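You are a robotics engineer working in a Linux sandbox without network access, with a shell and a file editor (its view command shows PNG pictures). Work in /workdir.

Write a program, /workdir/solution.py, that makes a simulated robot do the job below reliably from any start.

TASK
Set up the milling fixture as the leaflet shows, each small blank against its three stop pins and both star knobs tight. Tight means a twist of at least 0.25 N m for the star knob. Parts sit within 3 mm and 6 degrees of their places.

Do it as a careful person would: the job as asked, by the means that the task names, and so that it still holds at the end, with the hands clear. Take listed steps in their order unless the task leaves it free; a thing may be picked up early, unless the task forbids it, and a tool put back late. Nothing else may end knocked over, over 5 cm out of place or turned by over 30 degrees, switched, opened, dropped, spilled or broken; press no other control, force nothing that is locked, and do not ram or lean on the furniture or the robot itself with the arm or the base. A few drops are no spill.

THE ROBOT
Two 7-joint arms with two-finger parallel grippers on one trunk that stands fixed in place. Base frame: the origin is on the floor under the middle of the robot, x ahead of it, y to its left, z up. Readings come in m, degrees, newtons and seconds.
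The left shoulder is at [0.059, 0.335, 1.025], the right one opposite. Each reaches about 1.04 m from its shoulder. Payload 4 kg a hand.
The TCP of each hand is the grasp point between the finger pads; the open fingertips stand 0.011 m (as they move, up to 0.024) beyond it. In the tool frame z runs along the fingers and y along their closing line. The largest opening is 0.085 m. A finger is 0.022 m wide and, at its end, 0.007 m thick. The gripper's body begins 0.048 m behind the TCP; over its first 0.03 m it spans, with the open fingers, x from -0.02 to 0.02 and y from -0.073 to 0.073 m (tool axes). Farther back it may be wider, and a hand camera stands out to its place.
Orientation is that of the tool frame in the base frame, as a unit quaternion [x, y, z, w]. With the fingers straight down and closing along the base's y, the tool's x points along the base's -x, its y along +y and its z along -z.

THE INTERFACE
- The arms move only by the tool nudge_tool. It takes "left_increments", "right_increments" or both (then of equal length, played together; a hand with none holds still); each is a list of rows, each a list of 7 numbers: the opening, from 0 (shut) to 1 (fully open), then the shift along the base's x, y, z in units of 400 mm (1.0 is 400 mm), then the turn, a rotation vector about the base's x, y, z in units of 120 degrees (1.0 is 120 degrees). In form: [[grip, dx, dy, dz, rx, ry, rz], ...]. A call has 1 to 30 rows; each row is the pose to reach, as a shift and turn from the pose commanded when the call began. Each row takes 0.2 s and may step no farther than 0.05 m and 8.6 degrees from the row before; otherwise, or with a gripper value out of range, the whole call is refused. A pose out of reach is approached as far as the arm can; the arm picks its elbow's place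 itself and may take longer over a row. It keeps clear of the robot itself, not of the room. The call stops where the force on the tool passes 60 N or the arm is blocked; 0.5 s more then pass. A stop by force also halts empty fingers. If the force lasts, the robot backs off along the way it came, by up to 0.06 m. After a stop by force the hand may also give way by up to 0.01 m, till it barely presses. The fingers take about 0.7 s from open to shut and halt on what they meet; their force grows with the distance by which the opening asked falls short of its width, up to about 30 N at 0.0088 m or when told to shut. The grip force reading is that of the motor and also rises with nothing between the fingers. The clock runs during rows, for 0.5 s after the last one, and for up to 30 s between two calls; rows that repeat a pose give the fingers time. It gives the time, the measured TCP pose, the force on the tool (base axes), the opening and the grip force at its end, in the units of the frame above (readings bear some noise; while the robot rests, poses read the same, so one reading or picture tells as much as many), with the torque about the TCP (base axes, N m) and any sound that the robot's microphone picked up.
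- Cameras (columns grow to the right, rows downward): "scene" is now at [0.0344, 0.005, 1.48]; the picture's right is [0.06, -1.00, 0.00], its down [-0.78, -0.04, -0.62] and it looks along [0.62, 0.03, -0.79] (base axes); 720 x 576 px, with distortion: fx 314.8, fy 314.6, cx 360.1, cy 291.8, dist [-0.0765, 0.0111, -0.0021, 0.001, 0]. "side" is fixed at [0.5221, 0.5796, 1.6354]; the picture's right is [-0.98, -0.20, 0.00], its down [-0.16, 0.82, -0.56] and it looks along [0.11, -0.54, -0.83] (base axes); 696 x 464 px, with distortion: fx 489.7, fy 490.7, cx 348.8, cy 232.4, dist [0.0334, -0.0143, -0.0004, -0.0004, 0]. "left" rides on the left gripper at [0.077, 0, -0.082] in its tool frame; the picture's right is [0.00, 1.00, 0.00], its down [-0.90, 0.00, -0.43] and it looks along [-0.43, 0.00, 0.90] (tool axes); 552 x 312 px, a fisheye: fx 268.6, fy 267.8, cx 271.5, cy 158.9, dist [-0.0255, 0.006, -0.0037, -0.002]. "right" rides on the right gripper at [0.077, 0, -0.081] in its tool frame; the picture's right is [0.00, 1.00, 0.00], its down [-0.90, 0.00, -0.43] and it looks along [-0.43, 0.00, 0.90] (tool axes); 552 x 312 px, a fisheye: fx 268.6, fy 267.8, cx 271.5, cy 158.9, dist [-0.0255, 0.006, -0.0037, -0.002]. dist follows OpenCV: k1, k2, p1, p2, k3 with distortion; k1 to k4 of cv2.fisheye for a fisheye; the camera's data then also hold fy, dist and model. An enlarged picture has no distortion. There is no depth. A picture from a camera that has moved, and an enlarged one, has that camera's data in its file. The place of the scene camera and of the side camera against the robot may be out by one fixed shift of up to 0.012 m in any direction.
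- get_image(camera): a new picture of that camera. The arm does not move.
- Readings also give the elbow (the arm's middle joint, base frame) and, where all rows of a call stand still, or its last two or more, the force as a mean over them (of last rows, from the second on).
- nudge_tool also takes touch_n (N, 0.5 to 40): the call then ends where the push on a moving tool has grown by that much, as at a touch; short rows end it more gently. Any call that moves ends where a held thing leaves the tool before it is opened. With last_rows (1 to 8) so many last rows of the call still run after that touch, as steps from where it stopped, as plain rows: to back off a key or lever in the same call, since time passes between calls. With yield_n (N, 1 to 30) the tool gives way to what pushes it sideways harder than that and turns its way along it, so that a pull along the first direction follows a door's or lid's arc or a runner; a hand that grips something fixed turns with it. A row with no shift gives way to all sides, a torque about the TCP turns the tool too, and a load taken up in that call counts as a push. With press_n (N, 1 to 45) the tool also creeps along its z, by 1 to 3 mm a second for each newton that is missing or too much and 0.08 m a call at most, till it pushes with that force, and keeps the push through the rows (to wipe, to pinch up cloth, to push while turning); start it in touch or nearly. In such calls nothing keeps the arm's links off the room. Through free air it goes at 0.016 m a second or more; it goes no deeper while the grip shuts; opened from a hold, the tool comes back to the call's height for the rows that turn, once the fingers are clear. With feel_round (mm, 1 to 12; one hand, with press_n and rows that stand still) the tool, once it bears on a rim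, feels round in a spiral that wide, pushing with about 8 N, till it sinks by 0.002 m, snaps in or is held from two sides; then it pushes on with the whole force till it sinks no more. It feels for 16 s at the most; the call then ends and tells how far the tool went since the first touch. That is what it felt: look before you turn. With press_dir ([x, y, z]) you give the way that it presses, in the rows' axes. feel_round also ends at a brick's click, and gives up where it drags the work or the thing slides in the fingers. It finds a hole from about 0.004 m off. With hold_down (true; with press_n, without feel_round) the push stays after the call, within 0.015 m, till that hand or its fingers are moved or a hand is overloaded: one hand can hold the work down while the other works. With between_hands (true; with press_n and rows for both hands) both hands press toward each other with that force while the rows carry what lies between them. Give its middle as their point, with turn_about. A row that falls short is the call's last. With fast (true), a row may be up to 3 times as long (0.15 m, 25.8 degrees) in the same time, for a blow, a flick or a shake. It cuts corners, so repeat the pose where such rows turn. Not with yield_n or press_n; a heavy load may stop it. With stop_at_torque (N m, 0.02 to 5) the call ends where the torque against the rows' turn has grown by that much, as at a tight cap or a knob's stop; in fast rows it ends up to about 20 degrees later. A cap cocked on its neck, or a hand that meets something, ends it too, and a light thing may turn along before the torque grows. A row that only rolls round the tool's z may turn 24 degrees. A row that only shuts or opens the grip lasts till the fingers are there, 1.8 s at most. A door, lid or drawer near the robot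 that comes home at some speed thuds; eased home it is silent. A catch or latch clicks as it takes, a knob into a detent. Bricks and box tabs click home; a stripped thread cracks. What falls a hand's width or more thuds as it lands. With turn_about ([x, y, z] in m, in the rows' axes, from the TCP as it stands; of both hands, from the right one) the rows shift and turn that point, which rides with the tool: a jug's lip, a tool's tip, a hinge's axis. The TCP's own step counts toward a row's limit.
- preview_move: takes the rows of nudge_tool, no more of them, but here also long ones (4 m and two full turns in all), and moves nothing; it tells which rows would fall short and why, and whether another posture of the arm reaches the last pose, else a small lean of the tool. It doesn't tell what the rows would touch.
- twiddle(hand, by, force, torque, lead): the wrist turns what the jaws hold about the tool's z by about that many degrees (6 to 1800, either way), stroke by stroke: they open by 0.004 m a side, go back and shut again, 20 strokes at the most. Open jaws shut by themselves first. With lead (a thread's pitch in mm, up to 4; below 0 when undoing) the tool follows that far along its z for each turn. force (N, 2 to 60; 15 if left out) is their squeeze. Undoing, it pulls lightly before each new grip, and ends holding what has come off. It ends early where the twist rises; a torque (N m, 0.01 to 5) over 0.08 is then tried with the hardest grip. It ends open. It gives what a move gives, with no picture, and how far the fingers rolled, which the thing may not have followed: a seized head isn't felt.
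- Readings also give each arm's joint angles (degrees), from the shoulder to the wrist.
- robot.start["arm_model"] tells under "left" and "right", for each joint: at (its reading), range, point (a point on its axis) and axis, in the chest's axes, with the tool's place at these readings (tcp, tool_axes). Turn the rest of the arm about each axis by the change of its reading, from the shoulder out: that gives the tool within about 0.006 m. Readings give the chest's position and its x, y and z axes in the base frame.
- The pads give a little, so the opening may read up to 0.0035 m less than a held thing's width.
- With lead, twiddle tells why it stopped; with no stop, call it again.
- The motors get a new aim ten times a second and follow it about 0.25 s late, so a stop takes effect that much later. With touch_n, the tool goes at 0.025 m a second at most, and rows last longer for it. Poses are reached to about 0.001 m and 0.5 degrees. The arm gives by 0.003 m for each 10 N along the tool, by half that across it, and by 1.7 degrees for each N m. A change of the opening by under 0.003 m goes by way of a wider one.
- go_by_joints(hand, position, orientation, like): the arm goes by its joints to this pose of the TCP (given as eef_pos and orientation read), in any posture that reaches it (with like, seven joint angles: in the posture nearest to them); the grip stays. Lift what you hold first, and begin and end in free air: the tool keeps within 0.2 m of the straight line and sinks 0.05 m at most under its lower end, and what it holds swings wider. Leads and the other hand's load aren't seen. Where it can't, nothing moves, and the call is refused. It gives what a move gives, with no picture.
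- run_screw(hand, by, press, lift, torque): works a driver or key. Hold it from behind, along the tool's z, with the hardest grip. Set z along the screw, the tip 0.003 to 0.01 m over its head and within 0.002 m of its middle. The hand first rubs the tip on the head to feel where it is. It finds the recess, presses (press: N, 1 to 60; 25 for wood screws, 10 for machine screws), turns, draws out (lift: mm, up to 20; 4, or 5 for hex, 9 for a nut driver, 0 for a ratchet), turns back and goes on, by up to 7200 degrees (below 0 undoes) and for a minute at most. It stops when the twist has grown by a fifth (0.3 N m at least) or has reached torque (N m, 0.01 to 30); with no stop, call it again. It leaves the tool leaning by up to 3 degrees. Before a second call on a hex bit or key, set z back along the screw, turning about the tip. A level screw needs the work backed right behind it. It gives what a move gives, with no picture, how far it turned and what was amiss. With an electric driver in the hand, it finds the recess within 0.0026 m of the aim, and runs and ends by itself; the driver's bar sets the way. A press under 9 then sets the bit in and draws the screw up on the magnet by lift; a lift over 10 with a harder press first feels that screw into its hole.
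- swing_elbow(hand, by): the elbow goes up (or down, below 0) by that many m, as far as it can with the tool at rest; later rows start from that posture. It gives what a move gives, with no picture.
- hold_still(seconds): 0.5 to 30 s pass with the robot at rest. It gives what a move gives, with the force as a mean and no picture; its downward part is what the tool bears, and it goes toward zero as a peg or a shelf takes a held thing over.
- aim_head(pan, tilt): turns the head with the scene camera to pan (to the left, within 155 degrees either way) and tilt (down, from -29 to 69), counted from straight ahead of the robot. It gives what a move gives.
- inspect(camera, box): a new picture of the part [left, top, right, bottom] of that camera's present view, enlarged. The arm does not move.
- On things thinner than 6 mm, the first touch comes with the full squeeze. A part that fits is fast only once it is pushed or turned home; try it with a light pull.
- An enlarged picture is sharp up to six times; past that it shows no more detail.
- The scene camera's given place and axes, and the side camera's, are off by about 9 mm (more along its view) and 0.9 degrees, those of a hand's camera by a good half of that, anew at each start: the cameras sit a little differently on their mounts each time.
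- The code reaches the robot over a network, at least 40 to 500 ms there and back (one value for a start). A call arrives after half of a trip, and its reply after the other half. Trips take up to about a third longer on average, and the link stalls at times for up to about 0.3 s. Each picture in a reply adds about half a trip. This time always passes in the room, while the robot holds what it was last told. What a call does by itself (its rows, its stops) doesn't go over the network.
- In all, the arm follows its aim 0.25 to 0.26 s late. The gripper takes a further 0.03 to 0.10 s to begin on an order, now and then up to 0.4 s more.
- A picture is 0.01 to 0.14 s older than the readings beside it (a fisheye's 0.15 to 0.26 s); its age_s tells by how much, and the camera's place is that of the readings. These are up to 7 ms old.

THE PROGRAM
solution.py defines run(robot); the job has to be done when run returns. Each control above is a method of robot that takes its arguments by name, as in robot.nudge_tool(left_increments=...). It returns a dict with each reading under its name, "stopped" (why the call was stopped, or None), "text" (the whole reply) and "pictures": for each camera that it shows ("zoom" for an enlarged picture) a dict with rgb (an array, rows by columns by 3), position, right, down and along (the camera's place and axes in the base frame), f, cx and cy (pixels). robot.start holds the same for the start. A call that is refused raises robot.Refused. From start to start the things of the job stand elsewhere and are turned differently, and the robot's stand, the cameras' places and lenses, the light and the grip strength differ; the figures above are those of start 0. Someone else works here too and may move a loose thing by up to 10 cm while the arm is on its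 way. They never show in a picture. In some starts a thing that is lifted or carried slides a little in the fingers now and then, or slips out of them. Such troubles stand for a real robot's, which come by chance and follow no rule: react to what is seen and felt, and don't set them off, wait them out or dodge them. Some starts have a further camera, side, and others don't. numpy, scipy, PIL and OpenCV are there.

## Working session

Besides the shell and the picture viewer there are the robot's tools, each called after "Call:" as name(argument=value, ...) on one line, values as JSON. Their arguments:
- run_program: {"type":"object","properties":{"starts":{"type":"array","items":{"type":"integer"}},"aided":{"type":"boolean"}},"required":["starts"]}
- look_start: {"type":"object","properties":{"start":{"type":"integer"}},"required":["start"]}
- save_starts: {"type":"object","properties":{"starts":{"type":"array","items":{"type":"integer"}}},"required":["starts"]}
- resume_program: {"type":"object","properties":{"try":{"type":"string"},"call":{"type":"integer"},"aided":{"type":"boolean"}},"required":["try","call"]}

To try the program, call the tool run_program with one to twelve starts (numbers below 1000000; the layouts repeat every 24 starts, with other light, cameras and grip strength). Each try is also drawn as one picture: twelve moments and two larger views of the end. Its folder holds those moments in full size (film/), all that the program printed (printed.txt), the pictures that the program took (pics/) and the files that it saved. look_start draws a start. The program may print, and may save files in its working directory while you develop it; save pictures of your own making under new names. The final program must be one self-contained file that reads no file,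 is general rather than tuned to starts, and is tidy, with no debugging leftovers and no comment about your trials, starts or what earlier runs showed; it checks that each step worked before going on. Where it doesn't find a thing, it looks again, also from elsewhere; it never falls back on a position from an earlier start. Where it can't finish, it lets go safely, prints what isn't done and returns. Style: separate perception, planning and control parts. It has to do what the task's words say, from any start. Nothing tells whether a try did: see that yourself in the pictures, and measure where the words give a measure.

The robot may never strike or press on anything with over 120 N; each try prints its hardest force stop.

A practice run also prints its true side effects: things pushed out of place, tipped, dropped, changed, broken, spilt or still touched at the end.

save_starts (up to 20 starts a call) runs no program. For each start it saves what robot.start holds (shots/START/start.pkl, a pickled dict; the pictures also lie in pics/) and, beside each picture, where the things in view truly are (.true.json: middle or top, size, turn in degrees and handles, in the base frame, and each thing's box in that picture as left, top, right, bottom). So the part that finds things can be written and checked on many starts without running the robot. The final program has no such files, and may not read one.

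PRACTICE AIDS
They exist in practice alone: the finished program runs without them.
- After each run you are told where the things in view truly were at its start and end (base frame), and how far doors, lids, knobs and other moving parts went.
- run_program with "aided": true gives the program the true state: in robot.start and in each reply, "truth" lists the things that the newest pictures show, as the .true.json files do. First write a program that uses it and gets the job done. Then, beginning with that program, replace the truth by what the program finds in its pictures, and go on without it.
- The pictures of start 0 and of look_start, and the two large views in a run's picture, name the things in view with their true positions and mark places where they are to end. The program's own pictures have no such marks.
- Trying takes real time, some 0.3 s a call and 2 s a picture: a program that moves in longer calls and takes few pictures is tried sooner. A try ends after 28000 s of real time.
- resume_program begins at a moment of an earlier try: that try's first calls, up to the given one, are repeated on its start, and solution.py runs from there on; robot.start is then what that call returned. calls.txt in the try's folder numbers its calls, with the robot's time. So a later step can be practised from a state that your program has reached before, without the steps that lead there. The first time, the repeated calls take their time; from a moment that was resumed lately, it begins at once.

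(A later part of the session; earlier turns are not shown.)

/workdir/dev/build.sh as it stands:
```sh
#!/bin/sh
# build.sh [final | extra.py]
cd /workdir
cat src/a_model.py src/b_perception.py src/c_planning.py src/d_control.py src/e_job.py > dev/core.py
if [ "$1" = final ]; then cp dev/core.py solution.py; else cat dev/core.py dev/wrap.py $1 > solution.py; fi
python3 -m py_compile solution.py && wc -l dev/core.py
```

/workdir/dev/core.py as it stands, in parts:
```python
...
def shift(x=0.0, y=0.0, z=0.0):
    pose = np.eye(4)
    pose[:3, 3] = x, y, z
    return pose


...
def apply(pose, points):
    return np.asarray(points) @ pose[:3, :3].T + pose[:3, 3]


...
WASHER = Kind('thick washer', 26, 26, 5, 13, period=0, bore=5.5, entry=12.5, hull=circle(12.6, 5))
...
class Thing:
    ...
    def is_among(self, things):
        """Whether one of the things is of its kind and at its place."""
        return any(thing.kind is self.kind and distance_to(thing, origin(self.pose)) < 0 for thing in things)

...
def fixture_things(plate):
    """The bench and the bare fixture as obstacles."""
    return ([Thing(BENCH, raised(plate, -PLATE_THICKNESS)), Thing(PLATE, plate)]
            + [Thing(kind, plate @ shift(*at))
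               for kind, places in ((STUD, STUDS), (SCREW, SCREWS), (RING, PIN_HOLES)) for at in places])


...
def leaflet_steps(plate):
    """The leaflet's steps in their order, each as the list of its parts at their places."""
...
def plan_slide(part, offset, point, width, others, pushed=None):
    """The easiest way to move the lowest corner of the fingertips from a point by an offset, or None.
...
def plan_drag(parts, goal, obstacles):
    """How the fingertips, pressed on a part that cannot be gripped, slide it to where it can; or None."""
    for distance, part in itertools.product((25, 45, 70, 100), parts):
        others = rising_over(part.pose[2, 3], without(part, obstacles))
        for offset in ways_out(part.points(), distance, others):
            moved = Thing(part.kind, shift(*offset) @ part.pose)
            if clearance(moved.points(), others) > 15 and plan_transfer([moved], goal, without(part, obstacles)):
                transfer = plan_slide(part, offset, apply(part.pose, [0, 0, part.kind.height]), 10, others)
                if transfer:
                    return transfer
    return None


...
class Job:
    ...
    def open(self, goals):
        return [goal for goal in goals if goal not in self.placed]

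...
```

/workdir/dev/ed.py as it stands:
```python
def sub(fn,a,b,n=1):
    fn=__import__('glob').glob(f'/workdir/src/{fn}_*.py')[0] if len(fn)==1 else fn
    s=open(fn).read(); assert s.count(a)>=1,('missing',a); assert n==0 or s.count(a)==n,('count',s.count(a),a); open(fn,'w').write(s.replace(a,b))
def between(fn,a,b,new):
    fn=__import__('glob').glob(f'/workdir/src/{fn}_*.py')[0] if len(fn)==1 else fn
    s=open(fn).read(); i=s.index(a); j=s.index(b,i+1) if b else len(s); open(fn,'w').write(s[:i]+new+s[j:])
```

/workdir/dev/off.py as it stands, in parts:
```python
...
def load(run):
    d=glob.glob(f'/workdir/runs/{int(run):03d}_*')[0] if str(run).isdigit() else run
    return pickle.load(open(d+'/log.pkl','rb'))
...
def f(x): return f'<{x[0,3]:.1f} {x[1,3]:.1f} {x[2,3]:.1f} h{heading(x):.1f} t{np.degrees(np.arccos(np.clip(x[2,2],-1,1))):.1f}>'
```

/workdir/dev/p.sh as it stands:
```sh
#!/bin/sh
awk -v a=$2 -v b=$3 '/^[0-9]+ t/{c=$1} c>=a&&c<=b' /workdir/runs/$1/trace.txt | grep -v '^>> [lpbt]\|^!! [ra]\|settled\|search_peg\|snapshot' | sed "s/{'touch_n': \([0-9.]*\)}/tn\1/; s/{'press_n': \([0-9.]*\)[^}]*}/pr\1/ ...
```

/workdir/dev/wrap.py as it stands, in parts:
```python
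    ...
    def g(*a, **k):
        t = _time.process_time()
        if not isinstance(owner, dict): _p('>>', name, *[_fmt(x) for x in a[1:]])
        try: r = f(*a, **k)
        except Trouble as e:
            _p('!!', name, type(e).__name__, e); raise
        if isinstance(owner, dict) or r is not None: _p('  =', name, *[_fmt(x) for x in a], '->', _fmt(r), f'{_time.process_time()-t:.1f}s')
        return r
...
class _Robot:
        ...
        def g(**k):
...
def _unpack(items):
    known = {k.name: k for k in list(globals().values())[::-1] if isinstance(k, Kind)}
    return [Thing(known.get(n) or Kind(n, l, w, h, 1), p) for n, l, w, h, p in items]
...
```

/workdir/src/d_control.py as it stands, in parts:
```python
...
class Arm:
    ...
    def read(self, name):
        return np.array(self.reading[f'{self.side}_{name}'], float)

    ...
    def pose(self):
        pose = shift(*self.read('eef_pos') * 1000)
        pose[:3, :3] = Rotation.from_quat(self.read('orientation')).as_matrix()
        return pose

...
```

```bash
cd /workdir/dev; python3 - <<'E'
from ed import *
sub('c',"""    for distance, part in itertools.product((25, 45, 70, 100), parts):
""","""    for off_middle, distance, part in itertools.product((0, 9), (25, 45, 70, 100), parts):
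""")
sub('c',"""                transfer = plan_slide(part, offset, apply(part.pose, [0, 0, part.kind.height]), 10, others)
""","""                point = apply(part.pose, [0, 0, part.kind.height]) + offset * off_middle / distance
                transfer = plan_slide(part, offset, point, 10, others)
""")
E
./build.sh; ./p.sh 033_start121 530 545 200 | grep -v "locate\|truth"; python3 - <<'E'
from off import *
import time
exec(open('wrap.py').read().split('def _pack')[1].join(['def _pack','']).split('def _restore')[0])
L=load('../runs/033_start121'); print([c for c in L['snap'] if c>520][:4])
S=L['snap'][[c for c in L['snap'] if c>538][0]]; plate=L['plate']
loose=_unpack(S['loose']); placed=_unpack(S['placed'])
w=Thing(WASHER,shift(674.7,35.3,765.4)); ob=fixture_things(plate)+loose+placed+[w]
goal=[g for g in leaflet_steps(plate)[4] if not g.is_among(placed)][0]
t=time.time(); T=plan_drag([w],goal,ob); print(T and (T.side,f(w.pose@T.grip),f(T.target),T.cost),time.time()-t)
E
```

```text
1921 dev/core.py
530 l n4 g33 d[ 0. 0. 20.] <753.4 41.6 857.4 h-29.9 t22.1> F [-0.4 0.3 0.1] T [-0.03, -0.03, 0.0] w33.1/0 
>> fit Transfer('left', thick washer<555.3 26.4 752.4 h78.1 t0.0>, <0.0 5.0 23.4 h-90.0 t22.0>, 26, <692.7 39.7 815.1 h60.0 t0.0>, 0.14, 13) thick washer<692.7 39.7 810.9 h-0.0 t0.0>
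>> grip Transfer('left', thick washer<555.3 26.4 752.4 h78.1 t0.0>, <0.0 5.0 23.4 h-90.0 t22.0>, 26, <692.7 39.7 815.1 h60.0 t0.0>, 0.14, 13) [52]
531 l n10 g39 d[-202.2 -14.9 -62. ] <549.9 27.0 796.0 h-12.1 t22.0> F [ 0.2 0. -0.3] T [0.04, 0.03, 0.02] w39.2/0 
533 l n6 g39 d[ -0.2 -0.1 -20. ] tn5.0 <550.6 28.1 776.3 h-12.1 t22.0> F [0.4 0.7 0.1] T [0.02, 0.01, 0.03] w39.2/0 
534 l n2 g39 d[-0.3 -0.6 -0.4] <550.1 27.0 775.6 h-12.1 t22.0> F [-0.5 -0.3 0.1] T [0.02, -0.02, 0.0] w39.2/0 
535 l n3 g0 d[0. 0. 0.] <550.1 27.0 775.8 h-12.1 t22.0> F [ 0. -0. -0.] T [0.02, -0.02, 0.01] w26.3/21 
536 l n3 g0 d[0. 0. 8.] <550.0 26.2 783.1 h-12.1 t22.0> F [-0.3 0. -0.9] T [0.02, -0.01, -0.01] w26.3/21 
## DROP row 5 of 8
537 l n14 g0 d[138.4 15.4 79.6] <687.4 39.2 862.7 h-30.0 t21.9> F [-0.1 -0. 0.1] T [0.0, 0.01, -0.03] w0.0/16 q [13, 49, -21, 73, 21, 38, -8] 
!! bring Trouble a thick washer slipped out of the fingers
!! put_in Trouble a thick washer slipped out of the fingers
!! fit Trouble a thick washer slipped out of the fingers
>> empty_hands
538 l n17 g0 d[-188.2 408.3 137. ] <500.5 450.6 998.7 h15.0 t15.2> F [-0.2 0.3 0.1] T [-0.02, 0.04, 0.01] w0.0/16 q [-26, 13, -13, 102, 4, 48, -4] 
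 survey (view142, view143) rack<602.9 308.5 740.4 h86.0 t0.0> rack<593.7 -218.5 740.4 h100.0 t0.0> star knob<545.0 185.6 740.4 h-20.8 t0.0> star knob<546.1 -102.9 740.4 h30.4 t0.0> washer tray<561.3 5
>> advance [1]
>> search_washer
 = find_flat view145 thick washer [ 464.7 -125.3] [834.7 204.7] [51] -> thick washer<674.7 35.3 765.4 h0.0 t0.0> 16.2s
>> drag_clear thick washer<692.7 39.7 810.9 h-0.0 t0.0>
 = plan_drag [1] thick washer<692.7 39.7 810.9 h-0.0 t0.0> [52] -> None 4.7s
!! drag_clear Trouble no thick washer lies where it can be taken
>> empty_hands
 survey (view146, view147) rack<593.7 -218.4 740.4 h100.0 t0.0> rack<602.9 308.5 740.4 h86.0 t0.0> star knob<545.0 185.6 740.4 h-21.0 t0.0> star knob<546.1 -102.9 740.4 h30.1 t0.0> washer tray<561.3 5
>> advance [1]
>> search_washer
 = find_flat view149 thick washer [ 464.7 -125.3] [834.7 204.7] [51] -> thick washer<674.7 35.3 765.4 h0.0 t0.0> 16.9s
>> drag_clear thick washer<692.7 39.7 810.9 h-0.0 t0.0>
 = plan_drag [1] thick washer<692.7 39.7 810.9 h-0.0 t0.0> [52] -> None 4.6s
!! drag_clear Trouble no thick washer lies where it can be taken
>> empty_hands
 survey (view150, view151) rack<593.7 -218.5 740.4 h100.0 t0.0> rack<603.0 308.5 740.4 h86.0 t0.0> star knob<544.9 185.6 740.4 h-21.1 t0.0> star knob<546.1 -102.9 740.4 h30.0 t0.0> washer tray<561.3 5
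>> advance [1]
>> search_washer
 = find_flat view153 thick washer [ 464.7 -125.3] [834.7 204.7] [51] -> thick washer<674.7 35.3 765.4 h0.0 t0.0> 15.3s
>> drag_clear thick washer<692.7 39.7 810.9 h-0.0 t0.0>
 = plan_drag [1] thick washer<692.7 39.7 810.9 h-0.0 t0.0> [52] -> None 4.5s
!! drag_clear Trouble no thick washer lies where it can be taken
>> empty_hands
 survey (view154, view155) rack<603.0 308.5 740.4 h86.0 t0.0> rack<593.7 -218.5 740.4 h100.0 t0.0> star knob<545.0 185.6 740.4 h-20.8 t0.0> star knob<546.1 -102.9 740.4 h30.5 t0.0> washer tray<561.3 5
>> advance [1]
>> search_washer
 = find_flat view157 thick washer [ 464.7 -125.3] [834.7 204.7] [51] -> thick washer<674.7 35.3 765.4 h0.0 t0.0> 15.5s
>> drag_clear thick washer<692.7 39.7 810.9 h-0.0 t0.0>
 = plan_drag [1] thick washer<692.7 39.7 810.9 h-0.0 t0.0> [52] -> None 4.5s
!! drag_clear Trouble no thick washer lies where it can be taken
>> empty_hands
 survey (view158, view159) rack<603.0 308.6 740.4 h86.0 t0.0> rack<593.7 -218.5 740.4 h100.0 t0.0> star knob<545.0 185.6 740.4 h-20.6 t0.0> star knob<546.1 -102.9 740.4 h30.4 t0.0> washer tray<561.3 5
>> advance [1]
>> search_washer
 = find_flat view161 thick washer [ 464.7 -125.3] [834.7 204.7] [51] -> thick washer<674.7 35.3 765.4 h0.0 t0.0> 15.2s
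>> drag_clear thick washer<692.7 39.7 810.9 h-0.0 t0.0>
 = plan_drag [1] thick washer<692.7 39.7 810.9 h-0.0 t0.0> [52] -> None 4.5s
!! drag_clear Trouble no thick washer lies where it can be taken
>> empty_hands
 survey (view162, view163) rack<603.0 308.5 740.4 h86.0 t0.0> rack<593.7 -218.4 740.4 h100.0 t0.0> star knob<545.0 185.6 740.4 h-20.6 t0.0> star knob<546.1 -102.9 740.4 h30.3 t0.0> washer tray<561.3 5
>> advance [1]
>> search_washer
 = find_flat view165 thick washer [ 464.7 -125.3] [834.7 204.7] [51] -> thick washer<674.7 35.3 765.4 h0.0 t0.0> 16.5s
>> drag_clear thick washer<692.7 39.7 810.9 h-0.0 t0.0>
 = plan_drag [1] thick washer<692.7 39.7 810.9 h-0.0 t0.0> [52] -> None 4.6s
!! drag_clear Trouble no thick washer lies where it can be taken
>> empty_hands
 survey (view166, view167) rack<603.0 308.5 740.4 h86.0 t0.0> rack<593.7 -218.5 740.4 h100.0 t0.0> star knob<545.0 185.6 740.4 h-20.7 t0.0> star knob<546.1 -102.9 740.4 h30.4 t0.0> washer tray<561.3 5
>> advance [1]
>> search_washer
 = find_flat view169 thick washer [ 464.7 -125.3] [834.7 204.7] [51] -> thick washer<674.7 35.3 765.4 h0.0 t0.0> 15.3s
>> drag_clear thick washer<692.7 39.7 810.9 h-0.0 t0.0>
 = plan_drag [1] thick washer<692.7 39.7 810.9 h-0.0 t0.0> [52] -> None 4.3s
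!! drag_clear Trouble no thick washer lies where it can be taken
>> empty_hands
 survey (view170, view171) rack<603.0 308.5 740.4 h86.0 t0.0> rack<593.7 -218.5 740.4 h100.0 t0.0> star knob<545.0 185.6 740.4 h-20.7 t0.0> star knob<546.1 -102.9 740.4 h30.6 t0.0> washer tray<561.3 5
>> advance [1]
>> search_washer
 = find_flat view173 thick washer [ 464.7 -125.3] [834.7 204.7] [51] -> thick washer<674.7 35.3 765.4 h0.0 t0.0> 15.7s
>> drag_clear thick washer<692.7 39.7 810.9 h-0.0 t0.0>
 = plan_drag [1] thick washer<692.7 39.7 810.9 h-0.0 t0.0> [52] -> None 4.2s
!! drag_clear Trouble no thick washer lies where it can be taken
>> empty_hands
 survey (view174, view175) rack<603.0 308.5 740.4 h86.0 t0.0> rack<593.7 -218.4 740.4 h100.0 t0.0> star knob<545.0 185.6 740.4 h-21.1 t0.0> star knob<546.1 -102.9 740.4 h30.5 t0.0> washer tray<561.3 5
>> advance [1]
>> search_washer
 = find_flat view177 thick washer [ 464.7 -125.3] [834.7 204.7] [51] -> thick washer<674.7 35.2 765.4 h0.0 t0.0> 15.1s
>> drag_clear thick washer<692.7 39.7 810.9 h-0.0 t0.0>
 = plan_drag [1] thick washer<692.7 39.7 810.9 h-0.0 t0.0> [52] -> None 4.0s
!! drag_clear Trouble no thick washer lies where it can be taken
>> empty_hands
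 survey (view178, view179) rack<602.9 308.5 740.4 h86.0 t0.0> rack<593.7 -218.5 740.4 h100.0 t0.0> star knob<545.0 185.6 740.4 h-20.9 t0.0> star knob<546.1 -102.9 740.4 h30.3 t0.0> washer tray<561.3 5
>> advance [1]
>> search_washer
 = find_flat view181 thick washer [ 464.7 -125.3] [834.7 204.7] [51] -> thick washer<674.7 35.3 765.4 h0.0 t0.0> 14.1s
>> drag_clear thick washer<692.7 39.7 810.9 h-0.0 t0.0>
 = plan_drag [1] thick washer<692.7 39.7 810.9 h-0.0 t0.0> [52] -> None 4.0s
!! drag_clear Trouble no thick washer lies where it can be taken
>> empty_hands
 survey (view182, view183) rack<603.0 308.5 740.4 h86.0 t0.0> rack<593.7 -218.5 740.4 h100.0 t0.0> star knob<544.9 185.6 740.4 h-20.9 t0.0> star knob<546.1 -102.9 740.4 h30.3 t0.0> washer tray<561.3 5
>> advance [1]
>> search_washer
 = find_flat view185 thick washer [ 464.7 -125.3] [834.7 204.7] [51] -> thick washer<674.7 35.2 765.4 h0.0 t0.0> 14.0s
>> drag_clear thick washer<692.7 39.7 810.9 h-0.0 t0.0>
 = plan_drag [1] thick washer<692.7 39.7 810.9 h-0.0 t0.0> [52] -> None 4.1s
!! drag_clear Trouble no thick washer lies where it can be taken
>> empty_hands
 survey (view186, view187) rack<602.9 308.5 740.4 h86.0 t0.0> rack<593.7 -218.5 740.4 h100.0 t0.0> star knob<545.0 185.6 740.4 h-20.6 t0.0> star knob<546.1 -102.9 740.4 h29.9 t0.0> washer tray<561.3 5
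>> advance [1]
>> search_washer
 = find_flat view189 thick washer [ 464.7 -125.3] [834.7 204.7] [51] -> thick washer<674.7 35.3 765.4 h0.0 t0.0> 14.3s
>> drag_clear thick washer<692.7 39.7 810.9 h-0.0 t0.0>
 = plan_drag [1] thick washer<692.7 39.7 810.9 h-0.0 t0.0> [52] -> None 4.0s
!! drag_clear Trouble no thick washer lies where it can be taken
>> empty_hands
 survey (view190, view191) rack<602.9 308.6 740.4 h86.0 t0.0> rack<593.7 -218.4 740.4 h100.0 t0.0> star knob<545.0 185.6 740.4 h-21.0 t0.0> star knob<546.1 -102.9 740.4 h30.3 t0.0> washer tray<561.3 5
>> advance [1]
>> search_washer
 = find_flat view193 thick washer [ 464.7 -125.3] [834.7 204.7] [51] -> thick washer<674.7 35.3 765.4 h0.0 t0.0> 14.5s
>> drag_clear thick washer<692.7 39.7 810.9 h-0.0 t0.0>
 = plan_drag [1] thick washer<692.7 39.7 810.9 h-0.0 t0.0> [52] -> None 4.1s
!! drag_clear Trouble no thick washer lies where it can be taken
>> empty_hands
 survey (view194, view195) rack<593.7 -218.5 740.4 h100.0 t0.0> rack<602.9 308.5 740.4 h86.0 t0.0> star knob<545.0 185.6 740.4 h-20.7 t0.0> star knob<546.1 -102.9 740.4 h30.1 t0.0> washer tray<561.3 5
!! do_step Trouble a thick washer could not be fitted
>> report 

[530, 541, 545, 549]
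('left', '<652.1 36.9 793.5 h0.0 t125.0>', '<650.1 39.6 765.4 h0.0 t0.0>', np.float64(5.036090910033052)) 4.891691446304321
```

```bash
cd /workdir; ls; ls dev src; wc -l src/*; cat dev/build.sh; ls runs | tail -20
```

```text
__pycache__
dev
pics
runs
shots
solution.py
src
start0
dev:
ah.py
base.py
bl.sh
build.sh
cal0.py
core.py
drop1.py
drop2.py
drop3.py
drop4.py
ed.py
ev.py
fal.py
falall.py
feel.py
fin.py
ins.py
knob.py
lk.py
mc.py
meas.py
mont.py
off.py
p.sh
pegstat.py
plan_test.py
resume.py
rp.py
seat.py
show.py
slide.py
surv.py
surv2.py
tr.sh
tw.py
wrap.py

src:
a_model.py
b_perception.py
c_planning.py
d_control.py
e_job.py
  330 src/a_model.py
  564 src/b_perception.py
  358 src/c_planning.py
  345 src/d_control.py
  324 src/e_job.py
 1921 total
#!/bin/sh
# build.sh [final | extra.py]
cd /workdir
cat src/a_model.py src/b_perception.py src/c_planning.py src/d_control.py src/e_job.py > dev/core.py
if [ "$1" = final ]; then cp dev/core.py solution.py; else cat dev/core.py dev/wrap.py $1 > solution.py; fi
python3 -m py_compile solution.py && wc -l dev/core.py
033_start130
033_start131
034_start127
035_start123
036_start144
036_start145
036_start146
036_start147
036_start148
036_start149
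036_start150
036_start151
036_start152
036_start153
036_start154
036_start155
037_start150
038_start150
039_start150
040_start153
```

```bash
cd /workdir; cat src/a_model.py src/b_perception.py
```

```text
"""Set up the milling fixture as its leaflet shows.

Order: six rest buttons, six stop pins, two blanks (each pushed against its three pins), two bridge
clamps, two washers, two star knobs (screwed tight).

The file has five parts: models, perception, planning, control, and the job that ties them together.
Lengths are in mm and angles in degrees; a pose is a 4 x 4 matrix in the robot's base frame.
"""
import contextlib
import copy
import itertools
from dataclasses import dataclass, replace
from functools import lru_cache

import cv2
import numpy as np
from scipy.ndimage import distance_transform_edt, map_coordinates
from scipy.optimize import least_squares, minimize
from scipy.spatial.transform import Rotation


class Trouble(Exception):
    """A step did not work as planned."""


class NotSeen(Trouble):
    """A thing does not show where it was expected."""


# ======================================================================================================
# Models: poses, the fixture, its parts and the gripper
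# ======================================================================================================

def shift(x=0.0, y=0.0, z=0.0):
    pose = np.eye(4)
    pose[:3, 3] = x, y, z
    return pose


def turn(x=0.0, y=0.0, z=0.0):
    """The pose that turns by this rotation vector."""
    pose = np.eye(4)
    pose[:3, :3] = cv2.Rodrigues(np.radians([float(x), float(y), float(z)]))[0]
    return pose


def turn_about(point, vector):
    return shift(*point) @ turn(*vector) @ shift(*-np.asarray(point))


def inverse(pose):
    return np.linalg.inv(pose)


def apply(pose, points):
    return np.asarray(points) @ pose[:3, :3].T + pose[:3, 3]


def origin(pose):
    return pose[:3, 3].copy()


def heading(pose):
    """Direction of the pose's x axis, seen from above."""
    return np.degrees(np.arctan2(pose[1, 0], pose[0, 0]))


def tilt(pose):
    """Angle between the pose's z axis and the upright."""
    return np.degrees(np.arccos(np.clip(pose[2, 2], -1, 1)))


def wrap(angle, period=360.0):
    return (angle + period / 2) % period - period / 2


def difference(start, end):
    """Shift and rotation vector, in base axes, that lead from one pose to another."""
    rotation = Rotation.from_matrix(end[:3, :3] @ start[:3, :3].T)
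    return origin(end) - origin(start), rotation.as_rotvec(degrees=True)


def blend(start, end, share):
    offset, rotation = difference(start, end)
    return shift(*offset * share) @ turn_about(origin(start), rotation * share) @ start


def raised(pose, height):
    return shift(z=height) @ pose


def leaning(azimuth, lean):
    """Tool orientation with the fingers down and leaning toward the azimuth, the camera on top."""
    return turn(z=azimuth) @ turn(y=-lean) @ turn(x=180)


def circle(radius, z, count=48):
    angle = (np.arange(count) + 0.5) * 2 * np.pi / count
    return np.c_[radius * np.cos(angle), radius * np.sin(angle), np.full(count, float(z))]


def turned(*profile):
    """Points on a round body, from pairs of radius and height."""
    return np.concatenate([circle(radius, z) for radius, z in profile])


def rounded_box(length, width, radius, z):
    corners = circle(radius, z, 24)
    return corners + np.sign(corners) * [length / 2 - radius, width / 2 - radius, 0]


def star(scale, z):
    """Outline of the star knob's five lobes, one of them on the x axis."""
    angle = np.arange(120) * 2 * np.pi / 120
    radius = scale * (17.7 + 1.7 * np.cos(5 * angle))
    return np.c_[radius * np.cos(angle), radius * np.sin(angle), np.full(120, float(z))]


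@dataclass(frozen=True, eq=False)
class Kind:
    """A sort of thing. Its frame lies in the middle of the face it rests on, x along its length."""
    name: str
    length: float
    width: float
    height: float
    corner: float               # radius of its corners, seen from above
    colour: str = 'grey'
    shank: float = 0.0          # length of the shank below the resting face
    period: float = 180.0       # turn after which it looks the same; 0 for a round thing
    hull: np.ndarray = None     # points whose silhouette is the edge that shows in pictures
    bore: float = 0.0           # radius of the hole through its top
    entry: float = 0.0          # height over its place at which it meets its hole, pins or stud
    solids: tuple = ()          # its head and its shank, each as the points of a convex hull
    lying: tuple = (90, 115)    # the tilts from which it comes to lie on its side when let go


PEG_SHANK = turned((4.9, 0), (4.9, -9.5), (3.8, -11.5))
BUTTON = Kind('rest button', 16, 16, 11.5, 8, 'black', shank=11.5, period=0, entry=11.5,
              hull=turned((8, 10.5), (7.2, 11.5)), solids=(turned((8, 0), (8, 10.5), (7.2, 11.5)), PEG_SHANK))
PIN_HEAD = turned((6, 0), (6, 24), (4.2, 28.5))
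PIN = Kind('stop pin', 12, 12, 28.5, 6, 'brass', shank=11.5, period=0, entry=11.5,
           hull=PIN_HEAD, solids=(PIN_HEAD, PEG_SHANK))
BLANK = Kind('small blank', 100, 44, 20, 0.5, entry=17, hull=rounded_box(99.8, 43.9, 0.5, 20))
# Against the plate, which is as grey as itself, a blank shows by the bright inner edge of its bevel.
BLANK_ON_PLATE = replace(BLANK, colour='bright', hull=rounded_box(99.2, 43.2, 0.5, 20))
CLAMP = Kind('bridge clamp', 112, 24, 14, 4, 'blue', bore=6, entry=26.5,
             hull=np.r_[rounded_box(112, 24, 4, 0), rounded_box(112, 24, 4, 14)])
WASHER = Kind('thick washer', 26, 26, 5, 13, period=0, bore=5.5, entry=12.5, hull=circle(12.6, 5))
KNOB = Kind('star knob', 39, 39, 31, 19.5, 'red', period=72, entry=7.5,
            hull=np.r_[star(1, 20), star(1, 27), star(0.85, 31)])
RACK = Kind('rack', 136, 86, 18.3, 5, 'white',
            hull=np.r_[rounded_box(136, 86, 5, 0), rounded_box(136, 86, 5, 18)])
TRAY = Kind('washer tray', 100, 40, 4, 1, hull=rounded_box(100, 40, 1, 4))
RIB = Kind('rib of the washer tray', 14, 40, 12, 1)
PLATE = Kind('fixture plate', 160, 240, 0, 8)
STUD = Kind('stud', 10, 10, 58, 5, 'black', period=0, hull=turned((4.75, 0), (4.75, 57.4)))
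SCREW = Kind('corner screw', 13, 13, 6, 6.5, 'black', period=0, hull=turned((6, 0), (6, 5.2)))
RING = Kind('yellow ring', 18, 18, 0, 9, 'brass')
BENCH = Kind('bench', 2000, 2000, 0, 1)

# A part that has fallen is handled like a peg (a rest button or a stop pin): as a head and a shank along z.
AS_FALLEN = {BUTTON: BUTTON, PIN: PIN,
             KNOB: Kind(KNOB.name, 36, 36, 11, 18, 'red', shank=20, period=0, lying=(75, 92),
                        solids=(turned((18, 0), (18, 7), (15.3, 11)), turned((10, 0), (10, -20)))),
             CLAMP: Kind(CLAMP.name, 14, 24, 112, 1, 'blue', lying=(90, 90),
                         solids=(apply(shift(7, 0, 56) @ turn(y=-90), CLAMP.hull),))}


@dataclass(eq=False)
class Thing:
    kind: Kind
    pose: np.ndarray

    @property
    def top(self):
        return self.pose[2, 3] + self.kind.height

    def is_among(self, things):
        """Whether one of the things is of its kind and at its place."""
        return any(thing.kind is self.kind and distance_to(thing, origin(self.pose)) < 0 for thing in things)

    def points(self, depth=0.0):
        """Points round its top, and at a depth below the face it rests on."""
        kind = self.kind
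        rim = rounded_box(kind.length, kind.width, kind.corner, 0)
        rim = np.concatenate([rim * [scale, 1, 1] for scale in (1, 0.6, 0.2)])
        return apply(self.pose, np.r_[rim + [0, 0, kind.height], rim - [0, 0, depth]])

    def surface(self):
        """Points on its head and its shank."""
        return apply(self.pose, np.concatenate(self.kind.solids))


# Places in the plate's frame, which lies in the middle of its top face.
PLATE_THICKNESS = 25.0
BUTTON_HOLES = [(30, -40), (-2, -54), (-36, -40), (30, 40), (-2, 54), (-36, 40)]
PIN_HOLES = [(56, 44), (34, 72), (-36, 72), (56, -44), (34, -72), (-36, -72)]
RINGS = np.array([(x, y, 0.0) for x, y in PIN_HOLES + BUTTON_HOLES])
BLANK_PLACES = [(0, 44), (0, -44)]
STUDS = [(32, 0), (-32, 0)]
SCREWS = list(itertools.product((-66, 66), (-106, 106)))
RACK_SLOTS = list(itertools.product((-46, 0, 46), (-23, 23)))
TRAY_SLOTS = [(-29, 0), (29, 0)]

THREAD_PITCH = 1.5
TIGHT = 0.25                    # N m

FULL_OPENING = 85.0
PAD_HALF_WIDTH = 11.0
CAMERA_ON_TOOL = np.array([77.0, 0.0, -82.0])
CAMERA_AXIS = np.array([-0.43, 0.0, 0.903])


def fingertip(opening):
    """How far the fingertips stand beyond the TCP; they swing forward as they close."""
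    return np.sqrt(57.5 ** 2 - (opening / 2 - 5.7) ** 2) - 33.0


@lru_cache(maxsize=None)
def gripper_blocks(opening):
    """The hand as convex blocks in the tool frame: (outline in y and z, lowest x, highest x)."""
    gap, tip = opening / 2, fingertip(opening)
    elbow = -66 - opening / 4
    finger = [
        ([(gap, tip), (gap + 7.5, tip), (gap + 7.5, tip - 38), (gap, tip - 38)], PAD_HALF_WIDTH),
        ([(gap + 7, tip - 6.5), (gap + 12.5, tip - 6.5), (gap + 14.5, tip - 12), (gap + 14.5, tip - 38),
          (gap + 7, tip - 38)], 7.5),
        ([(gap + 7, tip - 18), (gap + 14.5, tip - 18), (gap + 31, tip - 47), (gap + 32.5, tip - 52),
          (gap + 2, tip - 52), (gap + 2, tip - 40)], 11),
        ([(gap + 32.5, tip - 50), (66 + opening / 12, elbow), (52, elbow - 8), (gap + 20, tip - 52)], 11),
        ([(gap + 1.5, tip - 39), (gap + 14, tip - 39), (20, -78), (7, -78)], 16),
    ]
    blocks = [(np.array(outline) * [side, 1], -half, half) for outline, half in finger for side in (1, -1)]
    blocks.append((np.array([(-20, -51), (20, -51), (43, -86), (-43, -86)]), -20, 20))
    blocks.append((np.array([(-38, -105), (38, -105), (38, -150), (-38, -150)]), -38, 38))
    blocks.append((np.array([(-18, -86), (18, -86), (18, -125), (-18, -125)]), -57, -36))
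    blocks.append((np.array([(-22, -72), (22, -72), (22, -115), (-22, -115)]), 50, 104))
    return blocks


@lru_cache(maxsize=None)
def gripper_points(opening):
    """Points on the hand's surface, in the tool frame."""
    points = []
    for outline, low, high in gripper_blocks(opening):
        pitch = 3.5 if outline[:, 1].max() > -50 else 8.0
        for start, end in zip(outline, np.roll(outline, -1, axis=0)):
            edge = np.linspace(start, end, int(np.linalg.norm(end - start) / pitch) + 1, endpoint=False)
            for x in np.linspace(low, high, int((high - low) / pitch) + 2):
                points.append(np.c_[np.full(len(edge), x), edge])
    return np.concatenate(points)


def distance_to(thing, points):
    """Signed distance from points to a thing, taken as solid from its top down to the bench."""
    kind = thing.kind
    local = (points - thing.pose[:3, 3]) @ thing.pose[:3, :3]
    x = np.abs(local[..., 0]) - kind.length / 2 + kind.corner
    y = np.abs(local[..., 1]) - kind.width / 2 + kind.corner
    side = np.hypot(np.maximum(x, 0), np.maximum(y, 0)) + np.minimum(np.maximum(x, y), 0) - kind.corner
    up = local[..., 2] - kind.height
    return np.hypot(np.maximum(side, 0), np.maximum(up, 0)) + np.minimum(np.maximum(side, up), 0)


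def clearance(points, obstacles, enough=30.0):
    """The least distance from the points to any of the obstacles, up to what is enough."""
    low, high = points.min(axis=0), points.max(axis=0)
    least = enough
    for thing in obstacles:
        gap = np.linalg.norm((origin(thing.pose).clip(low, high) - origin(thing.pose))[:2])
        if gap < np.hypot(thing.kind.length, thing.kind.width) / 2 + least:
            near = points[points[:, 2] < thing.top + least]
            least = distance_to(thing, near).min(initial=least)
    return least


def floor_under(point, things):
    """The height of the highest thing under a point."""
    return max(thing.top for thing in things if distance_to(thing, np.r_[point[:2], -1000]) < 0)


def bounds(part):
    """An upright box round a part that lies in any way."""
    frame = turn(z=heading(part.pose @ turn(z=90)))
    points = apply(inverse(frame), part.surface())
    low, high = points.min(axis=0), points.max(axis=0)
    kind = Kind('fallen part', *(high - low) / [1, 1, 2], min(part.kind.corner, *(high - low)[:2] / 2))
    return Thing(kind, frame @ shift(*(low + high) / 2))


def fixture_things(plate):
    """The bench and the bare fixture as obstacles."""
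    return ([Thing(BENCH, raised(plate, -PLATE_THICKNESS)), Thing(PLATE, plate)]
            + [Thing(kind, plate @ shift(*at))
               for kind, places in ((STUD, STUDS), (SCREW, SCREWS), (RING, PIN_HOLES)) for at in places])


def toward_pins(blank, plate):
    """The shift that brings a blank on the fixture one millimetre nearer to each of its pins."""
    return plate[:3, :3] @ [1, np.sign(apply(inverse(plate), origin(blank.pose))[1]), 0]


def press_on_pins(blank, plate):
    """How far a blank on the fixture stands past touching each of its three pins, were they fixed."""
    gaps = distance_to(blank, apply(plate, [(x, y, 0) for x, y in PIN_HOLES])) - PIN.width / 2
    return -np.sort(gaps)[:3]


def holes_in(things):
    """The poses of the holes for pegs in those of the things that have any."""
    places = {PLATE: PIN_HOLES + BUTTON_HOLES, RACK: RACK_SLOTS}
    return [thing.pose @ shift(*at, thing.kind.height) for thing in things for at in places.get(thing.kind, [])]


def stands_in(peg, holes, within=3.5):
    return tilt(peg.pose) < 1 and any(np.linalg.norm(origin(hole) - origin(peg.pose)) < within for hole in holes)


def leaflet_steps(plate):
    """The leaflet's steps in their order, each as the list of its parts at their places."""
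    on_blanks = BUTTON.height + BLANK.height
    layers = [(BUTTON, BUTTON_HOLES, 0, 0),
              (PIN, PIN_HOLES, 0, 0),
              (BLANK, BLANK_PLACES, BUTTON.height, 0),
              (CLAMP, STUDS, on_blanks, 90),
              (WASHER, STUDS, on_blanks + CLAMP.height, 0),
              (KNOB, STUDS, on_blanks + CLAMP.height + WASHER.height, 0)]
    return [[Thing(kind, plate @ shift(x, y, z) @ turn(z=yaw)) for x, y in places]
            for kind, places, z, yaw in layers]

# ======================================================================================================
# Perception: pictures in, poses out
# ======================================================================================================

# Weights on log R, G, B that are high on a colour and low round it. Grey things reflect whatever is
# near, so their edges count in either sense.
COLOUR_CUES = {'black': (-0.33, -0.34, -0.33), 'brass': (0.5, 0.0, -1.0), 'yellow': (0.5, 0.5, -1.0),
               'blue': (-0.6, -0.4, 1.0), 'red': (1.0, -1.0, 0.0), 'white': (1.0, -0.7, 0.3),
               'bright': (0.66, 0.67, 0.67)}
# log(R/G) and log(B/G) of each colour, less those of the green bench top.
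CHROMA = {'bench': (0.0, 0.0), 'grey': (0.3, 0.2), 'red': (1.3, 0.25), 'blue': (-0.2, 0.65),
          'brass': (0.5, -0.55)}
# The same for telling a whole part from all that may lie round it.
MASK_CUES = {'black': (0.7, -2.0, 0.3), 'brass': (0.7, 0.3, -1.0), 'red': (0.8, -0.2, -0.6), 'blue': (-1.0, 0.0, 1.0)}
< truncated lines 345-618 >
... * 3 + [0.2] * 3, len(cameras))])

    fit = least_squares(misfit, np.zeros(4 + 6 * len(cameras)), loss='soft_l1', f_scale=0.3)
    return unpack(fit.x) if np.median(np.abs(fit.fun)) < 0.8 else None


def calibrate_fixed_camera(sighting, plate):
    """The error of mount of a camera, from its sighting of a plate whose pose is known."""
    def misfit(values):
        return np.r_[sighting.gaps(plate, small_motion(values)).ravel() / 0.3, values[:3] / 12, values[3:] / 0.9]

    return small_motion(least_squares(misfit, np.zeros(6), loss='soft_l1', f_scale=2.0).x)


def registered(view, plate):
    """The view with its last bit of error taken out, by the studs and corner screws that it shows."""
    offsets = []
    for mark in fixture_things(plate):
        if mark.kind in (STUD, SCREW) and view.shows(view.project(apply(mark.pose, mark.kind.hull))).mean() > 0.8:
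            pose, support = locate(view, mark, 2.0)
            if support > 0.85:
                offsets.append(origin(mark.pose) - origin(pose))
    view = copy.copy(view)
    view.pose = shift(*np.median(offsets or np.zeros((1, 3)), axis=0)) @ view.pose
    return view


# ---- The survey of the bench ---------------------------------------------------------------------------

class ColourPlan(Plan):
    """A plan whose cells are sorted by colour, with the bench top as the reference."""

    def __init__(self, views, low, high, z, pitch=2.0):
        super().__init__(views, low, high, z, pitch)
        chroma = self.log_rgb[..., [0, 2]] - self.log_rgb[..., [1]]
        greenest = self.seen & (chroma.sum(-1) <= np.percentile(chroma.sum(-1)[self.seen], 40))
        chroma -= np.median(chroma[greenest], axis=0)
        self.light = self.log_rgb.mean(-1) - np.median(self.log_rgb[greenest].mean(-1))
        nearest = np.argmin([np.linalg.norm(chroma - value, axis=-1) for value in CHROMA.values()], axis=0)
        self.masks = {name: (nearest == k) & self.seen for k, name in enumerate(CHROMA)}
        self.masks['black'] = (self.light < -0.45) & self.masks['grey']
        light = np.uint8((self.light > 0.15) & self.masks['grey'])
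        self.masks['white'] = cv2.morphologyEx(light, cv2.MORPH_CLOSE, disc(1.4 * BUTTON.width / pitch)) > 0
        self.masks['grey'] &= ~self.masks['black']


def match_rectangles(plan, mask, kind, count):
    """Rough poses of the places where the mask is most like the top of this kind of thing."""
    size = int(np.hypot(kind.length, kind.width) / 2 / plan.pitch) + 5
    x, y = np.meshgrid(*[np.arange(-size, size + 1) * plan.pitch] * 2)
    cells = np.stack([x, y, np.full_like(x, -1000)], axis=-1)
    angles = np.arange(0, 180, 6) if kind.period == 180 else [0]
    scores = []
    for angle in angles:
        distance = distance_to(Thing(kind, turn(z=angle)), cells)
        inside, border = distance < -1.5, (distance > 1.5) & (distance < 7)
        kernel = np.float32(inside / inside.sum() - 0.7 * border / border.sum())
        scores.append(cv2.filter2D(mask.astype(np.float32), -1, kernel, borderType=cv2.BORDER_CONSTANT))
    best, score = np.argmax(scores, axis=0), np.max(scores, axis=0)
    poses = []
    while len(poses) < count and score.max() > 0.45:
        row, column = np.unravel_index(score.argmax(), score.shape)
        poses.append(shift(*plan.place((column, row)), plan.z - kind.height) @ turn(z=angles[best[row, column]]))
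        score[plan.covered_by(Thing(kind, poses[-1]), 0.4 * kind.width)] = 0
    return poses


def best_view(views, point):
    """The picture that has this point nearest to its middle."""
    return min(views, key=lambda view: np.abs(view.project(point) / view.hidden.shape[::-1] - 0.5).max()
               + (not view.shows(view.project(point))))


def peg_in(view, hole):
    """The peg that seems to stand in a hole, by its colour and by its height or outline; or None."""
    ray = origin(view.pose) - origin(hole)
    from_above = ray[2] > 1.7 * np.hypot(*ray[:2])
    ground = np.median(view.colours_at(apply(hole, circle(16, 0, 16))), axis=0)
    for kind, cue, least in ((PIN, 'yellow', 0.35), (BUTTON, 'black', 0.55)):
        foot, top, above = (np.median(contrast(view.colours_at(apply(hole, circle(3, z, 12))), ground, cue))
                            for z in (3, kind.height - 1, kind.height + 0.72 * kind.width))
        peg = Thing(kind, hole)
        if min(foot, top) > least and (locate(view, peg, 3.0)[1] > 0.7 if from_above else above < 0.82 * top):
            return peg
    return None


def find_at(view, goal):
    """The part that stands at or near its goal, or None."""
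    if goal.kind.shank:
        peg = peg_in(view, goal.pose)
        return peg if peg and peg.kind is goal.kind else None
    for reach in (3.0, 10.0, 20.0):
        pose, support = locate(view, goal, reach)
        if support > 0.55:
            return Thing(goal.kind, pose)
    return None


class Survey:
    """What stands on the bench round the fixture, from pictures taken from afar."""

    def __init__(self, views, plate):
        self.plate = plate
        self.bench = plate[2, 3] - PLATE_THICKNESS
        self.low, self.high = work_area(plate)
        self.things = []
        fixture = [np.r_[rounded_box(160, 240, 8, 0), rounded_box(160, 240, 8, -4)],
                   np.r_[rounded_box(104, 112, 8, 0), rounded_box(104, 112, 8, 46), rounded_box(104, 40, 19, 90)]]
        self.views = [view.hiding([apply(plate, solid) for solid in fixture], 1) for view in views]
        for hole in holes_in(self.find(RACK, 2)):
            self.things += filter(None, [peg_in(best_view(self.views, origin(hole)), hole)])
        self.find(KNOB, 2)
        self.find(CLAMP, 2)
        self.find(BLANK, 2)
        for tray in self.find(TRAY, 1):
            self.find_washers(tray)
        self.find_backdrop()

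    def find(self, kind, count):
        plan = ColourPlan(self.views, self.low, self.high, self.bench + kind.height)
        mask = plan.masks[kind.colour] & ~plan.wider_than(170, plan.seen & ~plan.masks['bench'])
        for thing in self.things:
            mask &= ~plan.covered_by(thing, 2.0)
        found = []
        for pose in match_rectangles(plan, mask, kind, count + 4):
            pose, support = locate(best_view(self.views, origin(pose)), Thing(kind, pose), 20.0)
            if support > 0.55 and (kind is not BLANK or support > 0.75 and self.is_plain(Thing(kind, pose))):
                found.append((support, Thing(kind, pose)))
        kept = []
        for _, thing in sorted(found, key=lambda entry: -entry[0]):
            if len(kept) < count and all(distance_to(other, origin(thing.pose)) > 0 for other in kept):
                kept.append(thing)
        self.things += kept
        return kept

    def is_plain(self, thing):
        """Tells a blank from the washer tray, which has much the same outline."""
        x, y = np.meshgrid(np.arange(-42.0, 43, 2), np.arange(-14.0, 15, 2))
        top = apply(thing.pose, np.stack([x, y, np.full_like(x, thing.kind.height)], axis=-1))
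        light = best_view(self.views, origin(thing.pose)).colours_at(top).mean(-1)
        detail = cv2.GaussianBlur(light, (0, 0), 0.6) - cv2.GaussianBlur(light, (0, 0), 2.5)
        return np.percentile(np.abs(detail), 75) < 0.018

    def find_washers(self, tray):
        """Washers hardly show from afar, so each rib is taken to bear one until a hand has looked."""
        for slot in TRAY_SLOTS:
            self.things += [Thing(RIB, tray.pose @ shift(*slot)), Thing(WASHER, tray.pose @ shift(*slot, RIB.height))]

    def find_backdrop(self):
        """Large things behind the fixture, such as the leaflet's stand, as a row of tall obstacles."""
        plan = ColourPlan(self.views, (self.plate[0, 3] + 100, self.low[1]), self.high, self.bench)
        mask = plan.seen & ~plan.masks['bench']
        for thing in self.things:
            mask &= ~plan.covered_by(thing, 1.6 * thing.kind.height)
        blobs = [blob for blob in plan.blobs(mask, 10) if len(blob) * plan.pitch ** 2 > 6000]
        for blob, y in itertools.product(blobs, np.arange(self.low[1], self.high[1], 40)):
            strip = blob[np.abs(blob[:, 1] - y) <= 20]
            if len(strip):
                low, high = strip.min(axis=0), strip.max(axis=0) + [50, 0, 0]
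                kind = Kind('backdrop', *(high - low)[:2] + 2, 120, 1)
                self.things.append(Thing(kind, shift(*(low + high) / 2)))


def work_area(plate):
    """The low and high corner of the stretch of bench where the parts are looked for."""
    return plate[:2, 3] - [270, 470], plate[:2, 3] + [330, 470]


# ---- Parts that have fallen ------------------------------------------------------------------------------

def unexplained(view, kind, things, margin):
    """The view without the known things that could be taken for this kind of part."""
    alike = ('black', 'red', 'blue') if kind.colour == 'black' else (kind.colour, 'red')
    return view.hiding([thing.points() for thing in things if thing.kind.colour in alike], margin)


def spot_fallen(view, kind, plate, things):
    """Rough places of the patches of a part's colour that no known thing explains, the likeliest first."""
    radius, area = kind.length / 2, 1.1 * kind.width * (kind.height + kind.shank)
    plan = ColourPlan([unexplained(view, kind, things, 2)], *work_area(plate),
                      plate[2, 3] - PLATE_THICKNESS + radius, 1.0)
    floors = [thing for thing in things if thing.kind.length > 50]
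    camera, spots = origin(view.pose), []
    for blob in sorted(plan.blobs(plan.masks[kind.colour], 5), key=lambda blob: abs(np.log(len(blob) / area))):
        ray = camera + np.linspace(0.7, 1, 400)[:, None] * (blob.mean(axis=0) - camera)
        gaps = np.array([distance_to(floor, ray - [0, 0, radius + 0.5]) for floor in floors])
        met = np.argmax(gaps.min(axis=0) < 0)
        if 0.11 < len(blob) / area < 3.3 and floors[gaps[:, met].argmin()].kind.name != 'backdrop':
            spots.append(ray[met])
    return spots


def colour_masks(views, kind, point):
    """For each view, the pixels of the part that lies near a point."""
    cues, scales = [], [view.pixels_per_mm(point) for view in views]
    for view, scale in zip(views, scales):
        cue = cv2.GaussianBlur(view.log_rgb, (0, 0), 1.5) @ np.float32(MASK_CUES[kind.colour])
        away = np.linalg.norm(np.indices(cue.shape)[::-1].transpose(1, 2, 0) - view.project(point), axis=-1)
        near = (away / scale < np.hypot(kind.height + kind.shank, kind.width) / 2 + 13) & (view.hidden == 0)
        cues.append(np.where(near, cue, -np.inf))
    peaks = [np.sort(cue, axis=None)[-int(0.15 * (kind.width * scale) ** 2):][0] for cue, scale in zip(cues, scales)]
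    masks = []
    for cue, peak, scale in zip(cues, peaks, scales):
        mask = np.uint8(cue > max(peak, np.median(peaks)) - 0.6)
        for operation, size in ((cv2.MORPH_CLOSE, 1.5), (cv2.MORPH_OPEN, 3.5), (cv2.MORPH_CLOSE, 4.0)):
            mask = cv2.morphologyEx(mask, operation, disc(size * scale))
        contours = cv2.findContours(mask, cv2.RETR_EXTERNAL, cv2.CHAIN_APPROX_SIMPLE)[0]
        areas = list(map(cv2.contourArea, contours))
        large = [contour for contour, area in zip(contours, areas) if area > 0.3 * max(areas)]
        masks.append(cv2.drawContours(np.zeros_like(mask), large, -1, 1, cv2.FILLED) > 0)
    return masks


def locate_fallen(views, kind, point, things):
    """A part that lies in any way near a point, from close views, and the share of its area that misfits."""
    views = [unexplained(view, kind, things, 4) for view in views]
    masks = colour_masks(views, kind, point)
    centres = [(view, np.argwhere(mask).mean(axis=0)[::-1]) for view, mask in zip(views, masks) if mask.any()]
    if len(centres) < 2:
        return None, np.inf
    point = least_squares(lambda trial: np.ravel([view.project(trial) - seen for view, seen in centres]), point).x
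    level, near = point[2] + kind.length / 2, [thing for thing in things if distance_to(thing, point) < 45]
    views = [view.hiding([thing.points().clip([-np.inf, -np.inf, level]) for thing in things if thing.top > level], 2)
             for view in views]
    rim = max((hole[2, 3] for hole in holes_in(things) if np.linalg.norm(hole[:2, 3] - point[:2]) < 8), default=0)

    def pose_of(values):
        return (shift(*point + values[:3]) @ turn(z=5 * values[3]) @ turn(y=5 * values[4])
                @ shift(z=0.37 * kind.shank - kind.height / 2))

    def misfit(values):
        head, *shank = (apply(pose_of(values), solid) for solid in kind.solids)
        solids = [head] + [points.clip([-np.inf, -np.inf, rim]) for points in shank]
        wrong = 0.0
        for view, mask in zip(views, masks):
            drawn = np.zeros(mask.shape, np.uint8)
            for solid in solids:
                cv2.fillConvexPoly(drawn, cv2.convexHull(np.int32(8 * view.project(solid))), 1, shift=3)
            wrong += np.count_nonzero((drawn != mask) & (view.hidden == 0))
        sunk = -clearance(np.concatenate(solids), near, 0.0)
        return wrong / sum(map(np.count_nonzero, masks)) + 0.04 * max(0.0, sunk - 0.5)

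    def refined(start):
        return minimize(misfit, start, method='Nelder-Mead',
                        options={'initial_simplex': start + 2 * np.eye(6, 5), 'xatol': 0.05, 'fatol': 0.001}).x

    starts = [np.array([0, 0, 0, yaw, pitch]) / 5 for pitch in range(0, 181, 30)
              for yaw in range(0, 360, 20 if pitch % 180 else 360)]
    best = min(map(refined, sorted(starts, key=misfit)[:5] + [starts[0], starts[-1]]), key=misfit)
    best = min(best, refined(best + np.array([0, 0, 0, 0, 180]) / 5), key=misfit)
    return settled(Thing(kind, pose_of(best)), things), misfit(best)


def settled(part, things):
    """The part exactly upright, level or upside down and on its floor, if it was measured nearly so."""
    axis, middle = part.pose[:3, 2], [0, 0, part.kind.height / 2]
    angle = tilt(part.pose)
    if abs(wrap(angle, 90)) < min(10, 300 / part.kind.height):
        angle -= wrap(angle, 90)
    yaw = np.degrees(np.arctan2(axis[1], axis[0]))
    pose = shift(*apply(part.pose, middle)) @ turn(z=yaw) @ turn(y=angle) @ inverse(shift(*middle))
    gap = Thing(part.kind, pose).surface()[:, 2].min() - floor_under(apply(pose, middle), things)
    return Thing(part.kind, raised(pose, -gap) if abs(gap) < 2.5 else pose)


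def find_flat(view, kind, low, high, things):
    """A part that lies flat on anything within a rectangle and is not among the things, or None."""
    view = view.hiding([thing.points() for thing in things if thing.kind is kind], 2)
    best, most = None, 0.6
    for x, y in itertools.product(np.arange(low[0], high[0], 16), np.arange(low[1], high[1], 16)):
        pose, support = locate(view, Thing(kind, shift(x, y, floor_under([x, y], things))), 10.0)
        if support > most and abs(floor_under(origin(pose), things) - pose[2, 3]) < 1:
            best, most = Thing(kind, pose), support
    return best
```

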